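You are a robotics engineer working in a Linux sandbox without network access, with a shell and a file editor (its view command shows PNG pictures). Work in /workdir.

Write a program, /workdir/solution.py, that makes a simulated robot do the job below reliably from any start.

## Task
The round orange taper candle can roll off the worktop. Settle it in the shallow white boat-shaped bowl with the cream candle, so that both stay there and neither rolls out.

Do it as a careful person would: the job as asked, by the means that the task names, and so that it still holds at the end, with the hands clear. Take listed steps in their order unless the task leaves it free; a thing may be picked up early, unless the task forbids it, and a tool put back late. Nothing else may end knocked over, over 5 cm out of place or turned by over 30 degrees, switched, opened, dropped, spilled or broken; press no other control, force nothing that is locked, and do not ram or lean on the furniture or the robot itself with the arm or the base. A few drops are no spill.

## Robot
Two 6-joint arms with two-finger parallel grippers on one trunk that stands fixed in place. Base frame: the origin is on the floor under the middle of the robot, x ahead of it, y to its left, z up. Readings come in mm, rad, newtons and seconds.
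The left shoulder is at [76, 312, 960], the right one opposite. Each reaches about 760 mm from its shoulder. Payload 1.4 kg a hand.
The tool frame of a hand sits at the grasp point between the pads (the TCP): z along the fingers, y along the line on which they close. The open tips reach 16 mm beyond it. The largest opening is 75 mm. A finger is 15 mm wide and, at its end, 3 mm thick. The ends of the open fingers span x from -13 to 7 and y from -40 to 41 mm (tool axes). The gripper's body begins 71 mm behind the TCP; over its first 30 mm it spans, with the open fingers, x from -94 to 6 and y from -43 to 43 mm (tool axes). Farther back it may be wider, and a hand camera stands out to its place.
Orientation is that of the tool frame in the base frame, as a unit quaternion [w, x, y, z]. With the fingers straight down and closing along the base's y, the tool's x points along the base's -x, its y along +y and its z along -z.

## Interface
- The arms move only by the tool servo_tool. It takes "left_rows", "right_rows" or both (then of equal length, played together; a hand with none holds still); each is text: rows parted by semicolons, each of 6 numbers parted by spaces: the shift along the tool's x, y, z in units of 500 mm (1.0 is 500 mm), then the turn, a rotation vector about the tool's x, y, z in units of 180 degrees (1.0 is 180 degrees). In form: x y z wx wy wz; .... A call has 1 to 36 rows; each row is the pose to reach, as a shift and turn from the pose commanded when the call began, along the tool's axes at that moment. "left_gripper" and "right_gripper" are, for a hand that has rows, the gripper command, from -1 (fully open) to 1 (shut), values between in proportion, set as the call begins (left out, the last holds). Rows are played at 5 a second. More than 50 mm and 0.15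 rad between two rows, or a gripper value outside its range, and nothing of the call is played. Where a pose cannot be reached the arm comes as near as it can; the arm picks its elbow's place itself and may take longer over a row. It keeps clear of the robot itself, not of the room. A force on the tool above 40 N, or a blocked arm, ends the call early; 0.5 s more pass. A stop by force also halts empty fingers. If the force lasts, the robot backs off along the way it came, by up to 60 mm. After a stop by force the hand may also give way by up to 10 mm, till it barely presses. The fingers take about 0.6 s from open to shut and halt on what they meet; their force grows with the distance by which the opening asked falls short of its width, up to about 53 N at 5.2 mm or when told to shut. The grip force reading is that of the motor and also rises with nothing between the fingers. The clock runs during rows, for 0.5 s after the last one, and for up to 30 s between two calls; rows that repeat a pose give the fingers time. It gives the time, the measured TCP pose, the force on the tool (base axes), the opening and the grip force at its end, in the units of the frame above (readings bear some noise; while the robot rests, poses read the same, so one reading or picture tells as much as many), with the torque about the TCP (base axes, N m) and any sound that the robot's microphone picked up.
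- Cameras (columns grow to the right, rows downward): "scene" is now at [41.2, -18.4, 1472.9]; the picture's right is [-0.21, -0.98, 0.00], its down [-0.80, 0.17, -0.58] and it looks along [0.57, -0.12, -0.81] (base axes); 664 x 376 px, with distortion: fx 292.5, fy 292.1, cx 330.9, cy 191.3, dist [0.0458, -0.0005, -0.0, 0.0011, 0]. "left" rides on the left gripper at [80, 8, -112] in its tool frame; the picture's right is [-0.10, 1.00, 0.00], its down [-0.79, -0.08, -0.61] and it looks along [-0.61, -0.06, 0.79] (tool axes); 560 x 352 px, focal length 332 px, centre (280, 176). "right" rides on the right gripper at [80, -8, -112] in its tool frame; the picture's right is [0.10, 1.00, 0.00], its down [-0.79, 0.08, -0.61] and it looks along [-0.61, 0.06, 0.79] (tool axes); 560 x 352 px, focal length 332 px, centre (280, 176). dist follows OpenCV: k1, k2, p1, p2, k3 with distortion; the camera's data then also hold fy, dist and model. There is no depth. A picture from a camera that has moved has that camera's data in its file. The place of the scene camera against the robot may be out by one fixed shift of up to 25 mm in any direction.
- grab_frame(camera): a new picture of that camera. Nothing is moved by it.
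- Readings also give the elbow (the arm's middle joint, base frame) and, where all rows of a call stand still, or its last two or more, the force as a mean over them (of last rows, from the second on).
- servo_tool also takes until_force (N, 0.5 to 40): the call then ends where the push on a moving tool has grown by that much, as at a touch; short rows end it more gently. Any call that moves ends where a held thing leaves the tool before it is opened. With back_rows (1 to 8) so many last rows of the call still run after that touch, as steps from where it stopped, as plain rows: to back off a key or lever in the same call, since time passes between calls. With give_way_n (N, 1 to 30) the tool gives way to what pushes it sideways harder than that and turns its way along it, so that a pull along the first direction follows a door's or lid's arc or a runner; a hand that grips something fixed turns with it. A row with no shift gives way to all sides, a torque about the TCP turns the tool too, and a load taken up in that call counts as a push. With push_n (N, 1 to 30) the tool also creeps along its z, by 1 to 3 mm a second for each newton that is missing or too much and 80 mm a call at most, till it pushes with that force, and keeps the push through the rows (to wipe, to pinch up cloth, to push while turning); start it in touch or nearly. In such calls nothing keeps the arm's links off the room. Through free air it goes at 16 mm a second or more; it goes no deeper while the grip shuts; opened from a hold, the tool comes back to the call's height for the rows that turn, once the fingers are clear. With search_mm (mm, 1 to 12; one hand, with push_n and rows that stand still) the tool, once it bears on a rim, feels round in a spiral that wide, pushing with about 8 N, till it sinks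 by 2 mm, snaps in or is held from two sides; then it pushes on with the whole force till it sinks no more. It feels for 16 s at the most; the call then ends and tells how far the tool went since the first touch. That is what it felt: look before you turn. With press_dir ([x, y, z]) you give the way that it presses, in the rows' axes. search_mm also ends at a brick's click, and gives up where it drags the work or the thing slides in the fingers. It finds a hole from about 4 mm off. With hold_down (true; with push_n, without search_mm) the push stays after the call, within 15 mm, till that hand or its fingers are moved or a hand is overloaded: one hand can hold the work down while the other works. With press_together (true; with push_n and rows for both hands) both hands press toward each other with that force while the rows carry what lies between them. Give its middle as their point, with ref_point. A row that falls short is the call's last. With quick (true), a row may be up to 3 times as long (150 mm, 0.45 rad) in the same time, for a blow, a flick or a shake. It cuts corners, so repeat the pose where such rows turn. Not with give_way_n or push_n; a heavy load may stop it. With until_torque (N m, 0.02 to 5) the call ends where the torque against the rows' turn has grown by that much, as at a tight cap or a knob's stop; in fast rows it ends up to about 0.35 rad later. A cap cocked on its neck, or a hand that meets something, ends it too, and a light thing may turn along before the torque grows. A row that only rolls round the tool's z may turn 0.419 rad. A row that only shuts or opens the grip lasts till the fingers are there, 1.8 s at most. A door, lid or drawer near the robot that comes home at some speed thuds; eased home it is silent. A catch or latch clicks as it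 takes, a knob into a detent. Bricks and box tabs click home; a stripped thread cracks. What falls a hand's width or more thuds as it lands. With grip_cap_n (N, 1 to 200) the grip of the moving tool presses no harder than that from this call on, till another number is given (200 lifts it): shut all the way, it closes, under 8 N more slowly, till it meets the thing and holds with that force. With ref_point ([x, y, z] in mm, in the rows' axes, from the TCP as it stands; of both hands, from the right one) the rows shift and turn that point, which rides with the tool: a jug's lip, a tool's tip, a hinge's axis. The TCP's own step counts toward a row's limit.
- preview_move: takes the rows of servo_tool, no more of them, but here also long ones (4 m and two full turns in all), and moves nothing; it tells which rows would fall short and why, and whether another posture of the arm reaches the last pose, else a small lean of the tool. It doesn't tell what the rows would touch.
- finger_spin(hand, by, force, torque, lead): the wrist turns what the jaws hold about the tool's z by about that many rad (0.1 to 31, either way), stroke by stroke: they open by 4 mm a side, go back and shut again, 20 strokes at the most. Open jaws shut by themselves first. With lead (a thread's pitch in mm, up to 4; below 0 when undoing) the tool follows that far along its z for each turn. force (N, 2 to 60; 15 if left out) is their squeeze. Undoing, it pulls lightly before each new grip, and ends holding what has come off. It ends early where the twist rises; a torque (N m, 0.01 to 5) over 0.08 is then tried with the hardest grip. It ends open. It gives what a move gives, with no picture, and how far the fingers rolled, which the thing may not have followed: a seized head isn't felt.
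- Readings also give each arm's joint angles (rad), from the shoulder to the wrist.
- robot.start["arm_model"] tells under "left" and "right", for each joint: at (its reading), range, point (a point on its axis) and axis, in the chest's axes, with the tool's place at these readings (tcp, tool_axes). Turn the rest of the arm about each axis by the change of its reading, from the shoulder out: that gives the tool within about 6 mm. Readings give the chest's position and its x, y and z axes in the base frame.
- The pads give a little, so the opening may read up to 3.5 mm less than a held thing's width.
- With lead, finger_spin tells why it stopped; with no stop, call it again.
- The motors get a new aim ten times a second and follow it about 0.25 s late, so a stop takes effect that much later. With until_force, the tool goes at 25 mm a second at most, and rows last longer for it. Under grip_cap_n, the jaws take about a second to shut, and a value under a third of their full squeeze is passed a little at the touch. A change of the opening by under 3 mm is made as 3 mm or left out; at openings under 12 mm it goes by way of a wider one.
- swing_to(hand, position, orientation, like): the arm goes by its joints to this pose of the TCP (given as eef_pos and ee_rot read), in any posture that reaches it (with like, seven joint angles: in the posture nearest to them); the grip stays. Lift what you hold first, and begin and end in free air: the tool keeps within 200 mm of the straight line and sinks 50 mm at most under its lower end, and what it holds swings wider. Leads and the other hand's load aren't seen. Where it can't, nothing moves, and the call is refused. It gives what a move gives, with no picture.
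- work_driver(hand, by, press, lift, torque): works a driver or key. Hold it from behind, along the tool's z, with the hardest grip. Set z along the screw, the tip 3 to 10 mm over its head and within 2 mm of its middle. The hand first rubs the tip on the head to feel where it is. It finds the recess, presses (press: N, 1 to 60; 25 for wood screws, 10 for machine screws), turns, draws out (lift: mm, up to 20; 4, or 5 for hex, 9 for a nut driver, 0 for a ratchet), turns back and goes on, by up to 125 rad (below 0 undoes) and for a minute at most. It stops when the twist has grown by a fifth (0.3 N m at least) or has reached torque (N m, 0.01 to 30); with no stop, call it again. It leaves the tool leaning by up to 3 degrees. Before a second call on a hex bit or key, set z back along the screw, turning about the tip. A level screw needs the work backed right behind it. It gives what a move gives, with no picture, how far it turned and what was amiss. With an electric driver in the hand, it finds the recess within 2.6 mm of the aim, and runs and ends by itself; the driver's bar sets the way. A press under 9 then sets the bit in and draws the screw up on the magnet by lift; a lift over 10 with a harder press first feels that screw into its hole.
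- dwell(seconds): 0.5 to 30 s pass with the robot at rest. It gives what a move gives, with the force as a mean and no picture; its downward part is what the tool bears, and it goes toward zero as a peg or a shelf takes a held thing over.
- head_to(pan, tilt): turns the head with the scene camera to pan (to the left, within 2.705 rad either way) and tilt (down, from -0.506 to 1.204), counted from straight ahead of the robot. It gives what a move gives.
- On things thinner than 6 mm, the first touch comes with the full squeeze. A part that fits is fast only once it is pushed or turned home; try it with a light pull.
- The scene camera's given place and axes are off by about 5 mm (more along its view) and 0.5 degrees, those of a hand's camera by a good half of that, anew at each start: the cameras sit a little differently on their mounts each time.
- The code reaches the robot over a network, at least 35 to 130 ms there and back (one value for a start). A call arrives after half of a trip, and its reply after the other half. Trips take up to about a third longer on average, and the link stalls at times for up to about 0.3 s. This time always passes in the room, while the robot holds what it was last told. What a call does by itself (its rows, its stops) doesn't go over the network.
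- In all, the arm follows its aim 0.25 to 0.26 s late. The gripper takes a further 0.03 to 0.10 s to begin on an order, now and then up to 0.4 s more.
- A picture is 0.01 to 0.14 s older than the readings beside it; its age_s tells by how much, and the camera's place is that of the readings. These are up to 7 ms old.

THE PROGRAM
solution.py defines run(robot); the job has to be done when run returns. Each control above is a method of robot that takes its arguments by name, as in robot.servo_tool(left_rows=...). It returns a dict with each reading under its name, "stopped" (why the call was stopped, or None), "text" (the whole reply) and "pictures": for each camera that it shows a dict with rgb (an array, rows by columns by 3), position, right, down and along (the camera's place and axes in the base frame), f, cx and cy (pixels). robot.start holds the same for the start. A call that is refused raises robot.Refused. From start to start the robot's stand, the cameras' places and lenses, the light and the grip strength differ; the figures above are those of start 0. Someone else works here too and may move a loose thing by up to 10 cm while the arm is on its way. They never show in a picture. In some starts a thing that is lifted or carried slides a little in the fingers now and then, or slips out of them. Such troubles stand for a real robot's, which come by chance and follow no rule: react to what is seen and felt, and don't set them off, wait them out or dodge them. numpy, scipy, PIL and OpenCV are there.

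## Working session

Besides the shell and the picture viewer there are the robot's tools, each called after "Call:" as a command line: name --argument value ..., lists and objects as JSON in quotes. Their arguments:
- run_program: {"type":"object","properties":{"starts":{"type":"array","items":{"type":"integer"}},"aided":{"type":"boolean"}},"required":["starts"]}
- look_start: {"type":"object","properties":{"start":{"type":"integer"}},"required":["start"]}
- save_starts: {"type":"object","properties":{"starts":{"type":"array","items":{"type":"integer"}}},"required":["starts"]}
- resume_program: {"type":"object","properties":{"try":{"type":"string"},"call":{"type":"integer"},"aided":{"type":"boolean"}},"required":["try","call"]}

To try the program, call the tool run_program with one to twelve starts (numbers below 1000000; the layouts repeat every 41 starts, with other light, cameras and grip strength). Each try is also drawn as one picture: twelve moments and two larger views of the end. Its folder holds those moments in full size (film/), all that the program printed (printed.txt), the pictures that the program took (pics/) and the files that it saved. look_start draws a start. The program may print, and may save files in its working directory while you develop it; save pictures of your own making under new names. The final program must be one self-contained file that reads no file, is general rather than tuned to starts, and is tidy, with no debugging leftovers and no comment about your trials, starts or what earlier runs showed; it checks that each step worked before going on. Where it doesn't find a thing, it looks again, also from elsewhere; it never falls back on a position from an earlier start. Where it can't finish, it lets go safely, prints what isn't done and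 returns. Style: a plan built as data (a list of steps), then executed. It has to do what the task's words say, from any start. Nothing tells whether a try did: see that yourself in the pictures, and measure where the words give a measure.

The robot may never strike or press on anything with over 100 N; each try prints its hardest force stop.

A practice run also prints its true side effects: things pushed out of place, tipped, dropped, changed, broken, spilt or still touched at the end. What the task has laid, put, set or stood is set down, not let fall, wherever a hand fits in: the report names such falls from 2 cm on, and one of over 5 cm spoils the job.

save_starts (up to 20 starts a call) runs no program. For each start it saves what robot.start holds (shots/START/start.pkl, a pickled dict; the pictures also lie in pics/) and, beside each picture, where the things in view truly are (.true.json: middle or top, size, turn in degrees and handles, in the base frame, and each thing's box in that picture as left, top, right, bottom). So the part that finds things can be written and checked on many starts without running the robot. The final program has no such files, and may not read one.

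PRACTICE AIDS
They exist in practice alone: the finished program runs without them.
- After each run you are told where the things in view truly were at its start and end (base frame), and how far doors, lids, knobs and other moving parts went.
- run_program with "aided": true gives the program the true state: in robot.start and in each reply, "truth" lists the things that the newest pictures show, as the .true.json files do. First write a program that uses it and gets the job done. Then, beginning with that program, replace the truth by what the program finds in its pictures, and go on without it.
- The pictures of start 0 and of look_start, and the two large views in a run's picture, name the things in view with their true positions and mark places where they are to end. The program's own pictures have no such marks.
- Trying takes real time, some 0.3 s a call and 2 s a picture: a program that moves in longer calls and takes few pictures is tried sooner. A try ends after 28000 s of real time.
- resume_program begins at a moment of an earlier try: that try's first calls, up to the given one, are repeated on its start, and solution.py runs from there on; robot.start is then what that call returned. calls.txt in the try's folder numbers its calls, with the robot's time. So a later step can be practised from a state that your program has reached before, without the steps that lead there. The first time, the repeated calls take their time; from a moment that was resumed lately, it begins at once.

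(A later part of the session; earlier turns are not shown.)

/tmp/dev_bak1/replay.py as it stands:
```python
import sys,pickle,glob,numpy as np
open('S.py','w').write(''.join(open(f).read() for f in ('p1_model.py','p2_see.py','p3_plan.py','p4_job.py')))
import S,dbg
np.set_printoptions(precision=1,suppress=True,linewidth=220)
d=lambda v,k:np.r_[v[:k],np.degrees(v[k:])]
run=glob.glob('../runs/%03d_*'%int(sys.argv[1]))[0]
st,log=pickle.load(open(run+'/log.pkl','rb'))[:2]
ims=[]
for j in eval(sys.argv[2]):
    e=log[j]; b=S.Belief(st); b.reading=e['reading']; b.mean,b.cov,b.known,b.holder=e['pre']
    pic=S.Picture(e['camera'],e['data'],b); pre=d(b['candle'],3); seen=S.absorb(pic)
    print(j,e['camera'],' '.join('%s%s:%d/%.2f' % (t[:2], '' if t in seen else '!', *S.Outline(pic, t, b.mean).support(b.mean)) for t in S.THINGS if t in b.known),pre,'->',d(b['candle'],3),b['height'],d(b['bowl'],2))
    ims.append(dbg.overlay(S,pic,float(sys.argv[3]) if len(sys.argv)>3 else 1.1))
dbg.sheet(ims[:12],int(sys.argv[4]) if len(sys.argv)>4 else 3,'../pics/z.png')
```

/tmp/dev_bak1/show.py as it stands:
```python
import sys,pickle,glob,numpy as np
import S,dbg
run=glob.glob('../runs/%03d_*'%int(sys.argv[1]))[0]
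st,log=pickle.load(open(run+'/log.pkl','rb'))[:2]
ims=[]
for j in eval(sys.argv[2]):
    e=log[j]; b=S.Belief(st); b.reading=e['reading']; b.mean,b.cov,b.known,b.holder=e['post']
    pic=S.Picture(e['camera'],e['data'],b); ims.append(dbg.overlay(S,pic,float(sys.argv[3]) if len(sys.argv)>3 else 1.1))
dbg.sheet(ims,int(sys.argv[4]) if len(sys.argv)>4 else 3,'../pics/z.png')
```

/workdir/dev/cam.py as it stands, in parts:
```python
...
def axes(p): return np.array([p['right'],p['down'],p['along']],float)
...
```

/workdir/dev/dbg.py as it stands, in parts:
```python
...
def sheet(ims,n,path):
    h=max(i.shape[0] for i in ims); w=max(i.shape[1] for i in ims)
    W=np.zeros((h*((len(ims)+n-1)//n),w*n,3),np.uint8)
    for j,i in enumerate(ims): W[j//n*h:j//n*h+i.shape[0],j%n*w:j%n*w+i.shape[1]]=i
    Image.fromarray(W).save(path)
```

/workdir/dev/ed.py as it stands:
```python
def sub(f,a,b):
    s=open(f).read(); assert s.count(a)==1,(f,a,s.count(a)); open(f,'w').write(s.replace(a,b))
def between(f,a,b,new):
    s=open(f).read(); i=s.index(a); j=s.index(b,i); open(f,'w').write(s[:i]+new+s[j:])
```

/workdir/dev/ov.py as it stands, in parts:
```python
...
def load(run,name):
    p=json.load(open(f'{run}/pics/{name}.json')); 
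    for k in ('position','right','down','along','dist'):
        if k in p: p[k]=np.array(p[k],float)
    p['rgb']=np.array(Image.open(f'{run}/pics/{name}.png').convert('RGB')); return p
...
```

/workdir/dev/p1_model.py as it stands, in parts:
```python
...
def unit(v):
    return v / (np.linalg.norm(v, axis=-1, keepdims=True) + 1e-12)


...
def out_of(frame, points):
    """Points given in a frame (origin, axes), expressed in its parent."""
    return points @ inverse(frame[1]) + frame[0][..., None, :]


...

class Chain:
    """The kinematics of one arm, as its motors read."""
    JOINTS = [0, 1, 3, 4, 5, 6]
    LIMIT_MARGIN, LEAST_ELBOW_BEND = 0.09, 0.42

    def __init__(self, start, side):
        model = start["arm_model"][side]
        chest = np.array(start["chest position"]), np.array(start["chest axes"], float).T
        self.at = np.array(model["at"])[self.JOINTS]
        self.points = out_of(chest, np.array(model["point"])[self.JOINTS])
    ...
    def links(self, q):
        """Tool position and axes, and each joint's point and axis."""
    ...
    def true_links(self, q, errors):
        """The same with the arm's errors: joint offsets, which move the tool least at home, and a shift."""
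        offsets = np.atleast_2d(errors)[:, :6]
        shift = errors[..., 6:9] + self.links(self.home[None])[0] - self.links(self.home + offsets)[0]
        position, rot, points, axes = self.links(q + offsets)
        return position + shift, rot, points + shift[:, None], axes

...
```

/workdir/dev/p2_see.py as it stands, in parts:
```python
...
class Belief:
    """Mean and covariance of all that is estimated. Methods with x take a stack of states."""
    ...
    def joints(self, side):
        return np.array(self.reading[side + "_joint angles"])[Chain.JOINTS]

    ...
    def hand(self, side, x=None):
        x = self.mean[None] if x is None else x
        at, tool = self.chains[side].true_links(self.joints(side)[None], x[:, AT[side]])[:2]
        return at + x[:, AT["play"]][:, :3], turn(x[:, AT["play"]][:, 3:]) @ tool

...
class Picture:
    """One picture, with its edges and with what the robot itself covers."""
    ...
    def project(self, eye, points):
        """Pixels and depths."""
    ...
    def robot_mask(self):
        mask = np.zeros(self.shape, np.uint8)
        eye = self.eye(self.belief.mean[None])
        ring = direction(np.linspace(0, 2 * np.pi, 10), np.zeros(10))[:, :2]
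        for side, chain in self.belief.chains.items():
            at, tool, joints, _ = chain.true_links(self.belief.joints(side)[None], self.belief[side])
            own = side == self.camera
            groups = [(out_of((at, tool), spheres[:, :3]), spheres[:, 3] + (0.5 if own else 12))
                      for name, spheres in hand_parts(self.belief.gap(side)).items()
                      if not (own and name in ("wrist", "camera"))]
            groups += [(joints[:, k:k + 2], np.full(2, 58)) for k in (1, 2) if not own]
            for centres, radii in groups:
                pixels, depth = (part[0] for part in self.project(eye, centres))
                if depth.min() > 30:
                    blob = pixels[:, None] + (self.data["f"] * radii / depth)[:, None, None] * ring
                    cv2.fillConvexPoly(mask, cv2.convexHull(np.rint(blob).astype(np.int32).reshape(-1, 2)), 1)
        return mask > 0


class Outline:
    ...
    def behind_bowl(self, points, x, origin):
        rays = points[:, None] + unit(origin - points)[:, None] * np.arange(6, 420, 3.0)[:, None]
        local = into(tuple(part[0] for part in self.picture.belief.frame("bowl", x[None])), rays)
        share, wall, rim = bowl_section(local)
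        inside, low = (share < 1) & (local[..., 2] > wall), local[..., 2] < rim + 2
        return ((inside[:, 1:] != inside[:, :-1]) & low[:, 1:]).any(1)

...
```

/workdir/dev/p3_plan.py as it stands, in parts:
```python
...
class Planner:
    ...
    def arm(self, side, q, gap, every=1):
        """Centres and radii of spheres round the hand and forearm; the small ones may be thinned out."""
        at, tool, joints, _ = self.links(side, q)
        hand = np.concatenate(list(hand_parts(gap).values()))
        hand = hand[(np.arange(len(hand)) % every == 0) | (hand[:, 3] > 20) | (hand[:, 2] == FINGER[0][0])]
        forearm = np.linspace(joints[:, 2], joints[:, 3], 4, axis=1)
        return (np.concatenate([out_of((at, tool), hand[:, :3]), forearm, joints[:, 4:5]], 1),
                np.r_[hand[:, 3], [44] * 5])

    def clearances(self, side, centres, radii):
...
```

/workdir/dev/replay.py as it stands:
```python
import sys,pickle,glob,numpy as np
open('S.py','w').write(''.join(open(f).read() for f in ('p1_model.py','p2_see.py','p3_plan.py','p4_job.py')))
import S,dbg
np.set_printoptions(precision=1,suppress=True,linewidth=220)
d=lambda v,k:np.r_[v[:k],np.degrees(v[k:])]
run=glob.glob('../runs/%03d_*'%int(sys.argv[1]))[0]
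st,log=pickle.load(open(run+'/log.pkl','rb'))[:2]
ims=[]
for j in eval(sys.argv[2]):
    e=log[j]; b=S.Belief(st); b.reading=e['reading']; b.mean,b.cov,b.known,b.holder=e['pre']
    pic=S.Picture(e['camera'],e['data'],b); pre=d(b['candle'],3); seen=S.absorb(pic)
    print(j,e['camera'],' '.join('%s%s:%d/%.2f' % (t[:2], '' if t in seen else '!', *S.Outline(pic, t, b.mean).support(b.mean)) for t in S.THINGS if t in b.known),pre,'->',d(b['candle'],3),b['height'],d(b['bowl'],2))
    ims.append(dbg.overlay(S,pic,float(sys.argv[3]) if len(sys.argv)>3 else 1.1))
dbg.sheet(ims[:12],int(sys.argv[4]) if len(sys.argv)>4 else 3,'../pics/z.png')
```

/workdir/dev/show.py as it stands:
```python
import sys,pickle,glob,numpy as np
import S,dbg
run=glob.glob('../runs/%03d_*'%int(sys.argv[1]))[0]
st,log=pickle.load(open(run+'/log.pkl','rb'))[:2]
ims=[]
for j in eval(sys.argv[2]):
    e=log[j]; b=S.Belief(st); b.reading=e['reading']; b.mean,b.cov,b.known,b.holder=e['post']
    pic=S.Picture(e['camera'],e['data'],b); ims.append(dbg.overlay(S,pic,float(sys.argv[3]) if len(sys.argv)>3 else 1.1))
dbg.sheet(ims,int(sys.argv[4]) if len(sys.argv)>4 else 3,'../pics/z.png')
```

```bash
cd /workdir/dev && cat dbg.py && sed -i "s/run=glob.glob('..\/runs\/%03d_\*'%int(sys.argv\[1\]))\[0\]/run=glob.glob('..\/runs\/'+sys.argv[1])[0]/" replay.py show.py && python show.py 008_start11 "[17,19,22,24,30,32,34,35,33]" 1 3
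```

```text
import numpy as np, cv2
from PIL import Image
def overlay(S,pic,s=1.5,crop=None,things=None):
    b=pic.belief; im=pic.data['rgb'].copy(); im[pic.covered]=(im[pic.covered]*.7+[0,0,50]).astype(np.uint8)
    im=cv2.resize(im,None,fx=s,fy=s,interpolation=cv2.INTER_CUBIC)
    for t in things or b.known:
        o=S.Outline(pic,t,b.mean); uv=o.pixels(b.mean[None])[0][0]; off,_,d,sh=(p[0] for p in o.compare(b.mean[None]))
        for (u,v),e,k in zip(uv,np.linalg.norm(off,axis=1),sh):
            if abs(u)<3e3 and abs(v)<3e3: cv2.circle(im,(int((u+.5)*s),int((v+.5)*s)),1,(0,255,0) if k and e<2 else (255,0,0) if k else (255,255,0),-1)
    if crop is not None: x,y,w,h=[int(c*s) for c in crop]; x=max(x,0);y=max(y,0); im=im[y:y+h,x:x+w]
    return im
def sheet(ims,n,path):
    h=max(i.shape[0] for i in ims); w=max(i.shape[1] for i in ims)
    W=np.zeros((h*((len(ims)+n-1)//n),w*n,3),np.uint8)
    for j,i in enumerate(ims): W[j//n*h:j//n*h+i.shape[0],j%n*w:j%n*w+i.shape[1]]=i
    Image.fromarray(W).save(path)
```

View /workdir/pics/z.png

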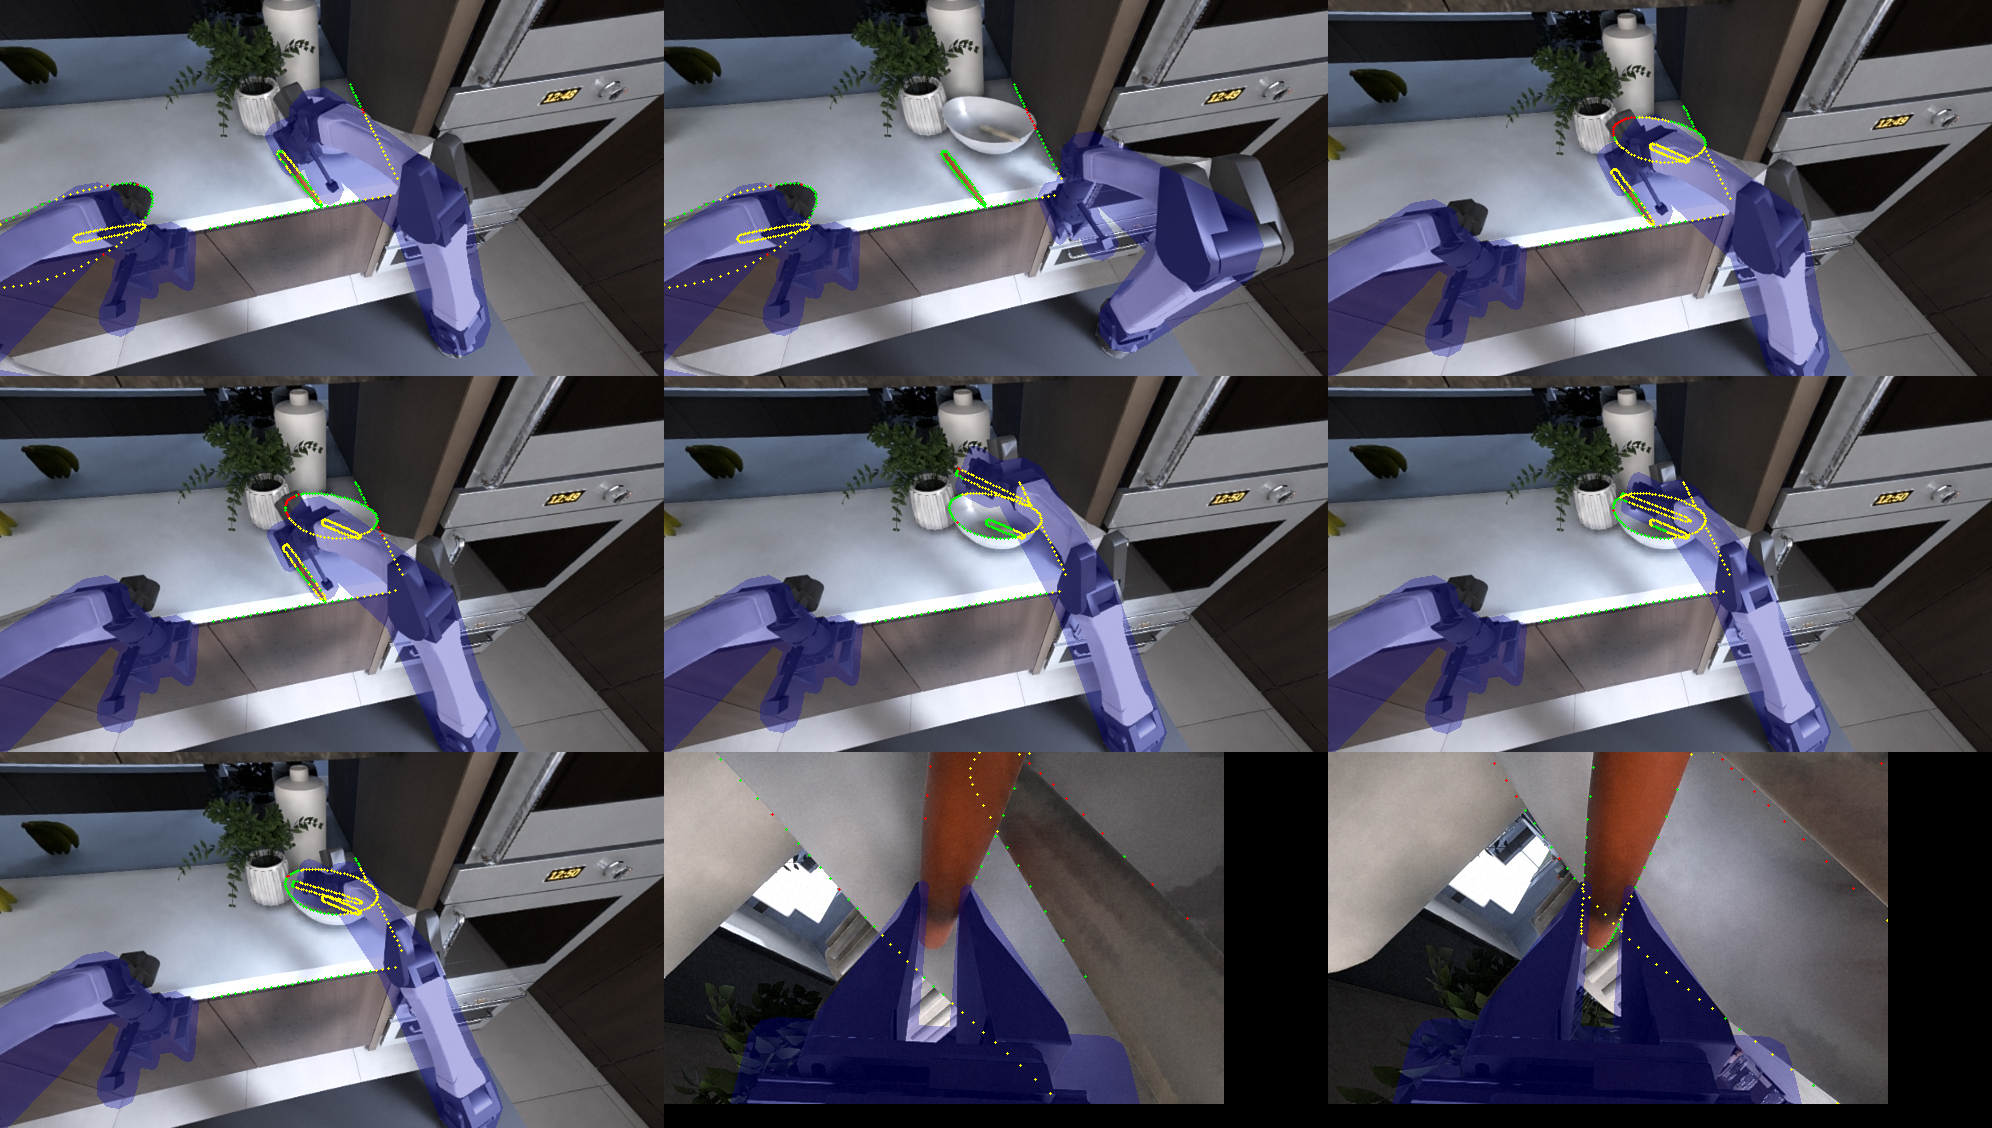

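```bash
cd /workdir/dev && cat > t_arm.py <<'E'
import sys,pickle,numpy as np,cv2,S,dbg
np.set_printoptions(precision=1,suppress=True,linewidth=220)
ims=[]
for run,j in (('008_start11',17),('008_start11',19),('008_start11',30),('008_start0',0),('008_start0',3),('008_start11',15)):
    st,log=pickle.load(open(f'../runs/{run}/log.pkl','rb'))[:2]
    e=log[j]; b=S.Belief(st); b.reading=e['reading']; b.mean,b.cov,b.known,b.holder=log[j+1]['post']
    pic=S.Picture(e['camera'],e['data'],b); s=1.5
    im=cv2.resize(np.clip(e['data']['rgb']*1.5,0,255).astype(np.uint8),None,fx=s,fy=s,interpolation=cv2.INTER_CUBIC)
    eye=pic.eye(b.mean[None])
    for side,ch in b.chains.items():
        at,tool,P,A=(x[0] for x in ch.true_links(b.joints(side)[None],b[side]))
        if j==17: print(side,'\n',P,'\n',A,at, 'tool',(P-at)@tool)
        n=np.cross(A[2],S.unit(P[3]-P[2]))
        sph=eval(sys.argv[1])
        for c,r in sph:
            px,d=pic.project(eye,np.array([[c]])); 
            if d[0,0]>30: cv2.circle(im,tuple(int(v) for v in (px[0,0]+.5)*s),int(r*e['data']['f']/d[0,0]*s),(255,255,0),1)
    ims.append(im)
dbg.sheet(ims,2,'../pics/z.png')
E
python t_arm.py "[(P[k],3) for k in range(1,6)]+[(P[4]+A[4]*t,3) for t in (20,40,60,80)]+[(P[2]+n*t,3) for t in (30,60,90)]"
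```

```text
right 
 [[  56.2 -294.1  917.7]
 [  73.8 -284.7  958.6]
 [ 200.7 -217.8 1180.2]
 [ 422.8 -100.4 1203. ]
 [ 490.1  -64.9 1167.7]
 [ 482.2  -72.  1115.8]] 
 [[ 0.   0.   1. ]
 [-0.5  0.9  0. ]
 [-0.5  0.9 -0. ]
 [-0.5  0.9 -0. ]
 [-0.7 -0.4 -0.6]
 [ 0.6  0.2 -0.8]] [523.9 -56.9 984.9] tool [[ 456.2  -51.5 -262.2]
 [ 415.7  -49.4 -282.8]
 [ 168.   -34.5 -372.9]
 [ -44.5   -5.5 -240.1]
 [ -83.4    3.4 -166.3]
 [ -43.9    0.  -131.1]]
left 
 [[  60.1  300.2  919.1]
 [  80.1  300.1  960. ]
 [ 116.9  299.9 1221.5]
 [ 349.8  298.7 1124.6]
 [ 389.7  298.6 1050.7]
 [ 350.4  298.9 1015.3]] 
 [[ 0.  0. -1.]
 [ 0.  1.  0.]
 [ 0.  1. -0.]
 [ 0.  1. -0.]
 [ 1. -0.  0.]
 [-0. -0.  1.]] [307.  299.8 884.1] tool [[ 246.7   -2.4  -36.2]
 [ 226.5   -2.2  -77. ]
 [ 188.5   -1.1 -338.2]
 [ -44.     0.2 -240.3]
 [ -83.5    0.3 -166.3]
 [ -44.     0.  -131. ]]
```

View /workdir/pics/z.png

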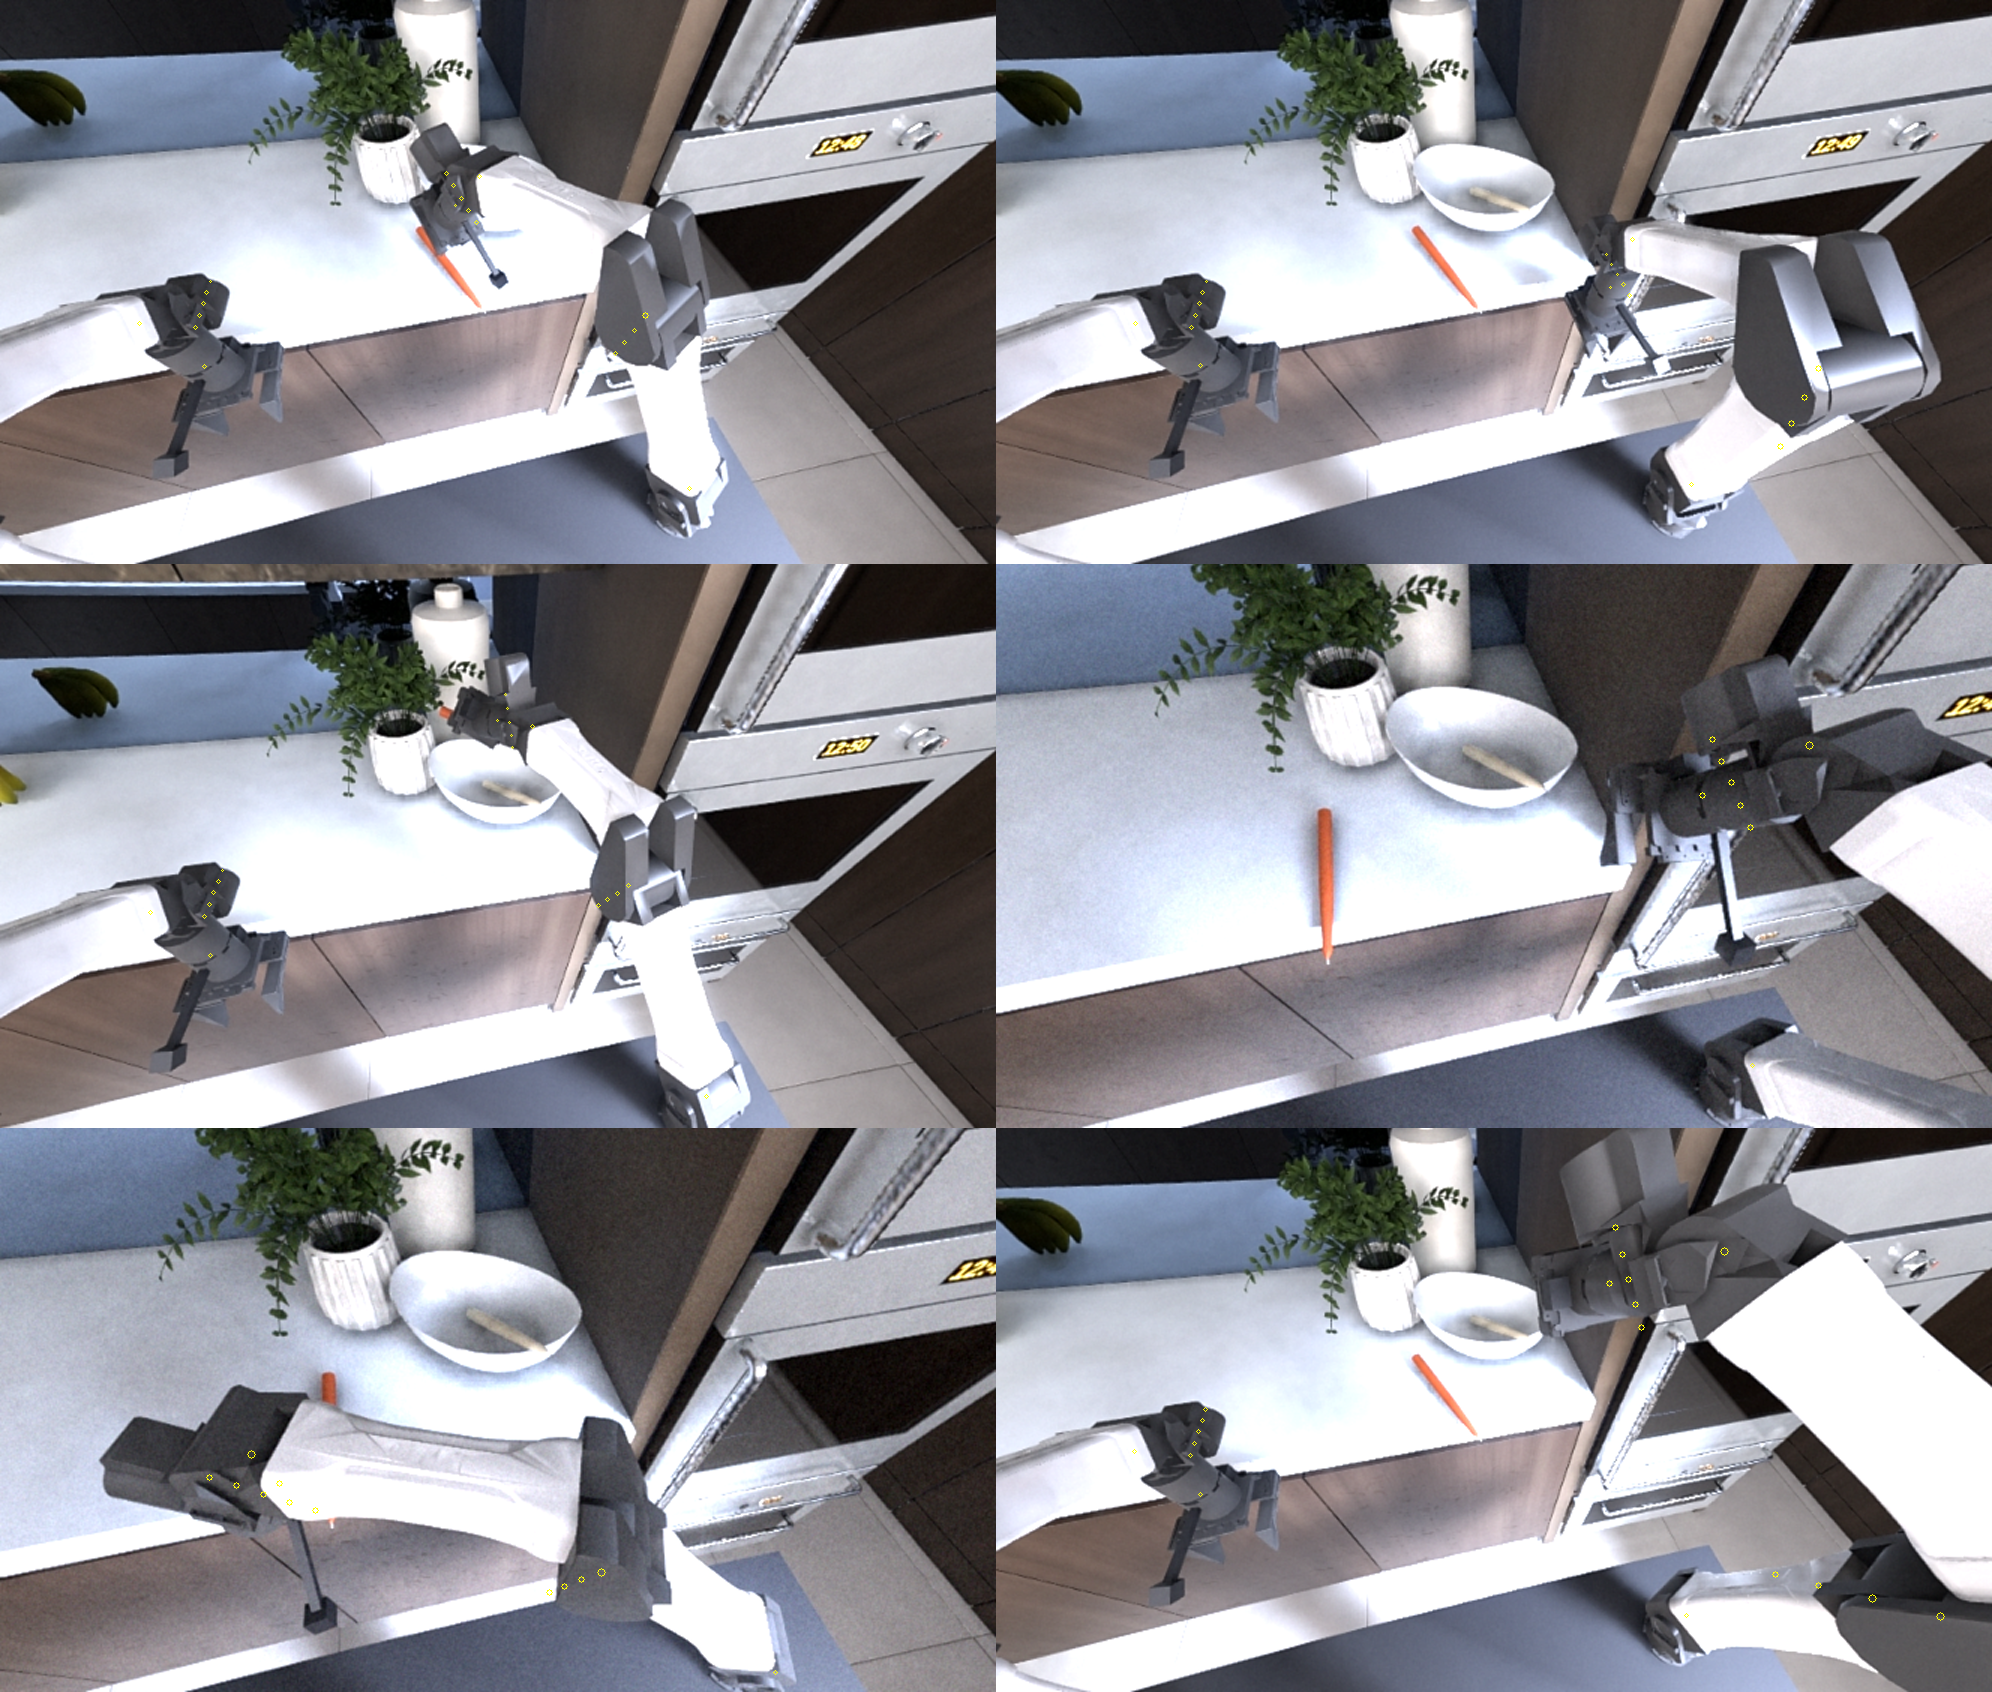

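```bash
cd /workdir/dev && python - <<'E'
from ed import *
sub('p1_model.py','''class Chain:
''','''ARM_RADII = np.array([50, 48, 48, 58, 58, 44, 42, 44, 42, 38.0])


def arm_centres(points, axes):
    """A row of spheres from the shoulder to the wrist's motor, from each joint's point and axis."""
    shoulder, elbow, wrist, hinge, flange = np.moveaxis(points[:, 1:], 1, 0)
    crook = elbow + 55 * np.cross(unit(wrist - elbow), axes[:, 2])
    motor = hinge + 0.7 * axes[:, 4] * ((hinge - flange) * axes[:, 4]).sum(1, keepdims=True)
    return np.stack([*np.linspace(shoulder, elbow, 4), *np.linspace(crook, wrist, 4), hinge, motor], 1)


class Chain:
''')
sub('p2_see.py','at, tool, joints, _ = chain.true_links(self.belief.joints(side)[None], self.belief[side])','at, tool, *joints = chain.true_links(self.belief.joints(side)[None], self.belief[side])')
sub('p2_see.py','''            groups += [(joints[:, k:k + 2], np.full(2, 58)) for k in (1, 2) if not own]
''','''            if not own:
                arm = arm_centres(*joints)
                groups += [(arm[:, k:k + 2], ARM_RADII[k:k + 2] + 8) for k in range(len(ARM_RADII) - 1)]
''')
sub('p3_plan.py','''        """Centres and radii of spheres round the hand and forearm; the small ones may be thinned out."""
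        at, tool, joints, _ = self.links(side, q)
''','''        """Centres and radii of spheres round the hand and arm; the small ones may be thinned out."""
        at, tool, *joints = self.links(side, q)
''')
sub('p3_plan.py','''        forearm = np.linspace(joints[:, 2], joints[:, 3], 4, axis=1)
        return (np.concatenate([out_of((at, tool), hand[:, :3]), forearm, joints[:, 4:5]], 1),
                np.r_[hand[:, 3], [44] * 5])
''','''        return np.concatenate([out_of((at, tool), hand[:, :3]), arm_centres(*joints)], 1), np.r_[hand[:, 3], ARM_RADII]
''')
sub('p2_see.py','''        rays = points[:, None] + unit(origin - points)[:, None] * np.arange(6, 420, 3.0)[:, None]
''','''        ranges = np.minimum(np.arange(6, 420, 3.0), np.linalg.norm(origin - points, axis=1, keepdims=True))
        rays = points[:, None] + unit(origin - points)[:, None] * ranges[..., None]
''')
E
python replay.py 008_start11 "[17,15,22,24,30,32,34,35,33]" 1 3
```

```text
17 scene bo!:0/0.00 ca:39/1.00 cr!:0/0.00 wo:35/1.00 [ 525.   -47.7    6.7 -158.7   -1.7] -> [ 526.6  -47.1    6.7 -158.7   -1.5] [924.9] [ 684.7 -158.8   51.7]
15 scene bo:57/0.95 ca:64/1.00 cr:64/0.95 wo:35/1.00 [ 526.2  -48.5    7.3 -159.    -1. ] -> [ 526.6  -46.6    6.7 -159.1   -0.5] [925.1] [ 683.7 -159.    51.8]
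22 scene bo:17/1.00 ca:19/1.00 cr!:0/0.00 wo:34/0.97 [ 526.5  -46.6    7.1 -158.8   -1.3] -> [ 526.9  -46.6    7.1 -158.8   -1.3] [925.3] [ 684.7 -158.6   51.8]
24 scene bo:32/1.00 ca:16/1.00 cr!:0/0.00 wo:34/0.97 [ 527.7  -46.2    7.5 -158.9   -1.4] -> [ 528.1  -46.     7.5 -158.8   -1.4] [925.5] [ 684.7 -158.4   51.9]
30 scene bo:38/0.87 ca!:13/0.38 cr:64/0.98 wo:26/1.00 [ 31.5  -0.9 -17.5   1.  -39.6] -> [ 31.5  -0.9 -17.5   1.  -39.6] [925.4] [ 684.3 -158.6   51.6]
32 scene bo:32/0.84 ca!:14/1.00 cr:25/1.00 wo:25/1.00 [ 32.4  -0.6 -17.5   0.6 -39.7] -> [ 32.4  -0.6 -17.5   0.6 -39.7] [925.5] [ 684.7 -158.2   51.6]
34 scene bo:34/0.85 ca!:12/0.83 cr!:5/1.00 wo:29/1.00 [ 33.   -0.6 -17.3   0.5 -39.6] -> [ 33.   -0.6 -17.3   0.5 -39.6] [925.6] [ 684.7 -158.3   51.5]
35 right bo:17/0.94 ca:26/1.00 cr:18/0.56 wo!:0/0.00 [ 33.   -0.6 -17.3   0.5 -39.6] -> [ 33.6  -0.8 -17.2   0.4 -39.5] [925.7] [ 685.2 -158.2   51.5]
33 right bo!:13/0.77 ca:26/1.00 cr!:10/0.20 wo!:0/0.00 [ 32.4  -0.6 -17.5   0.6 -39.7] -> [ 33.6  -0.5 -17.7   0.4 -39.6] [925.6] [ 684.6 -158.2   51.6]
```

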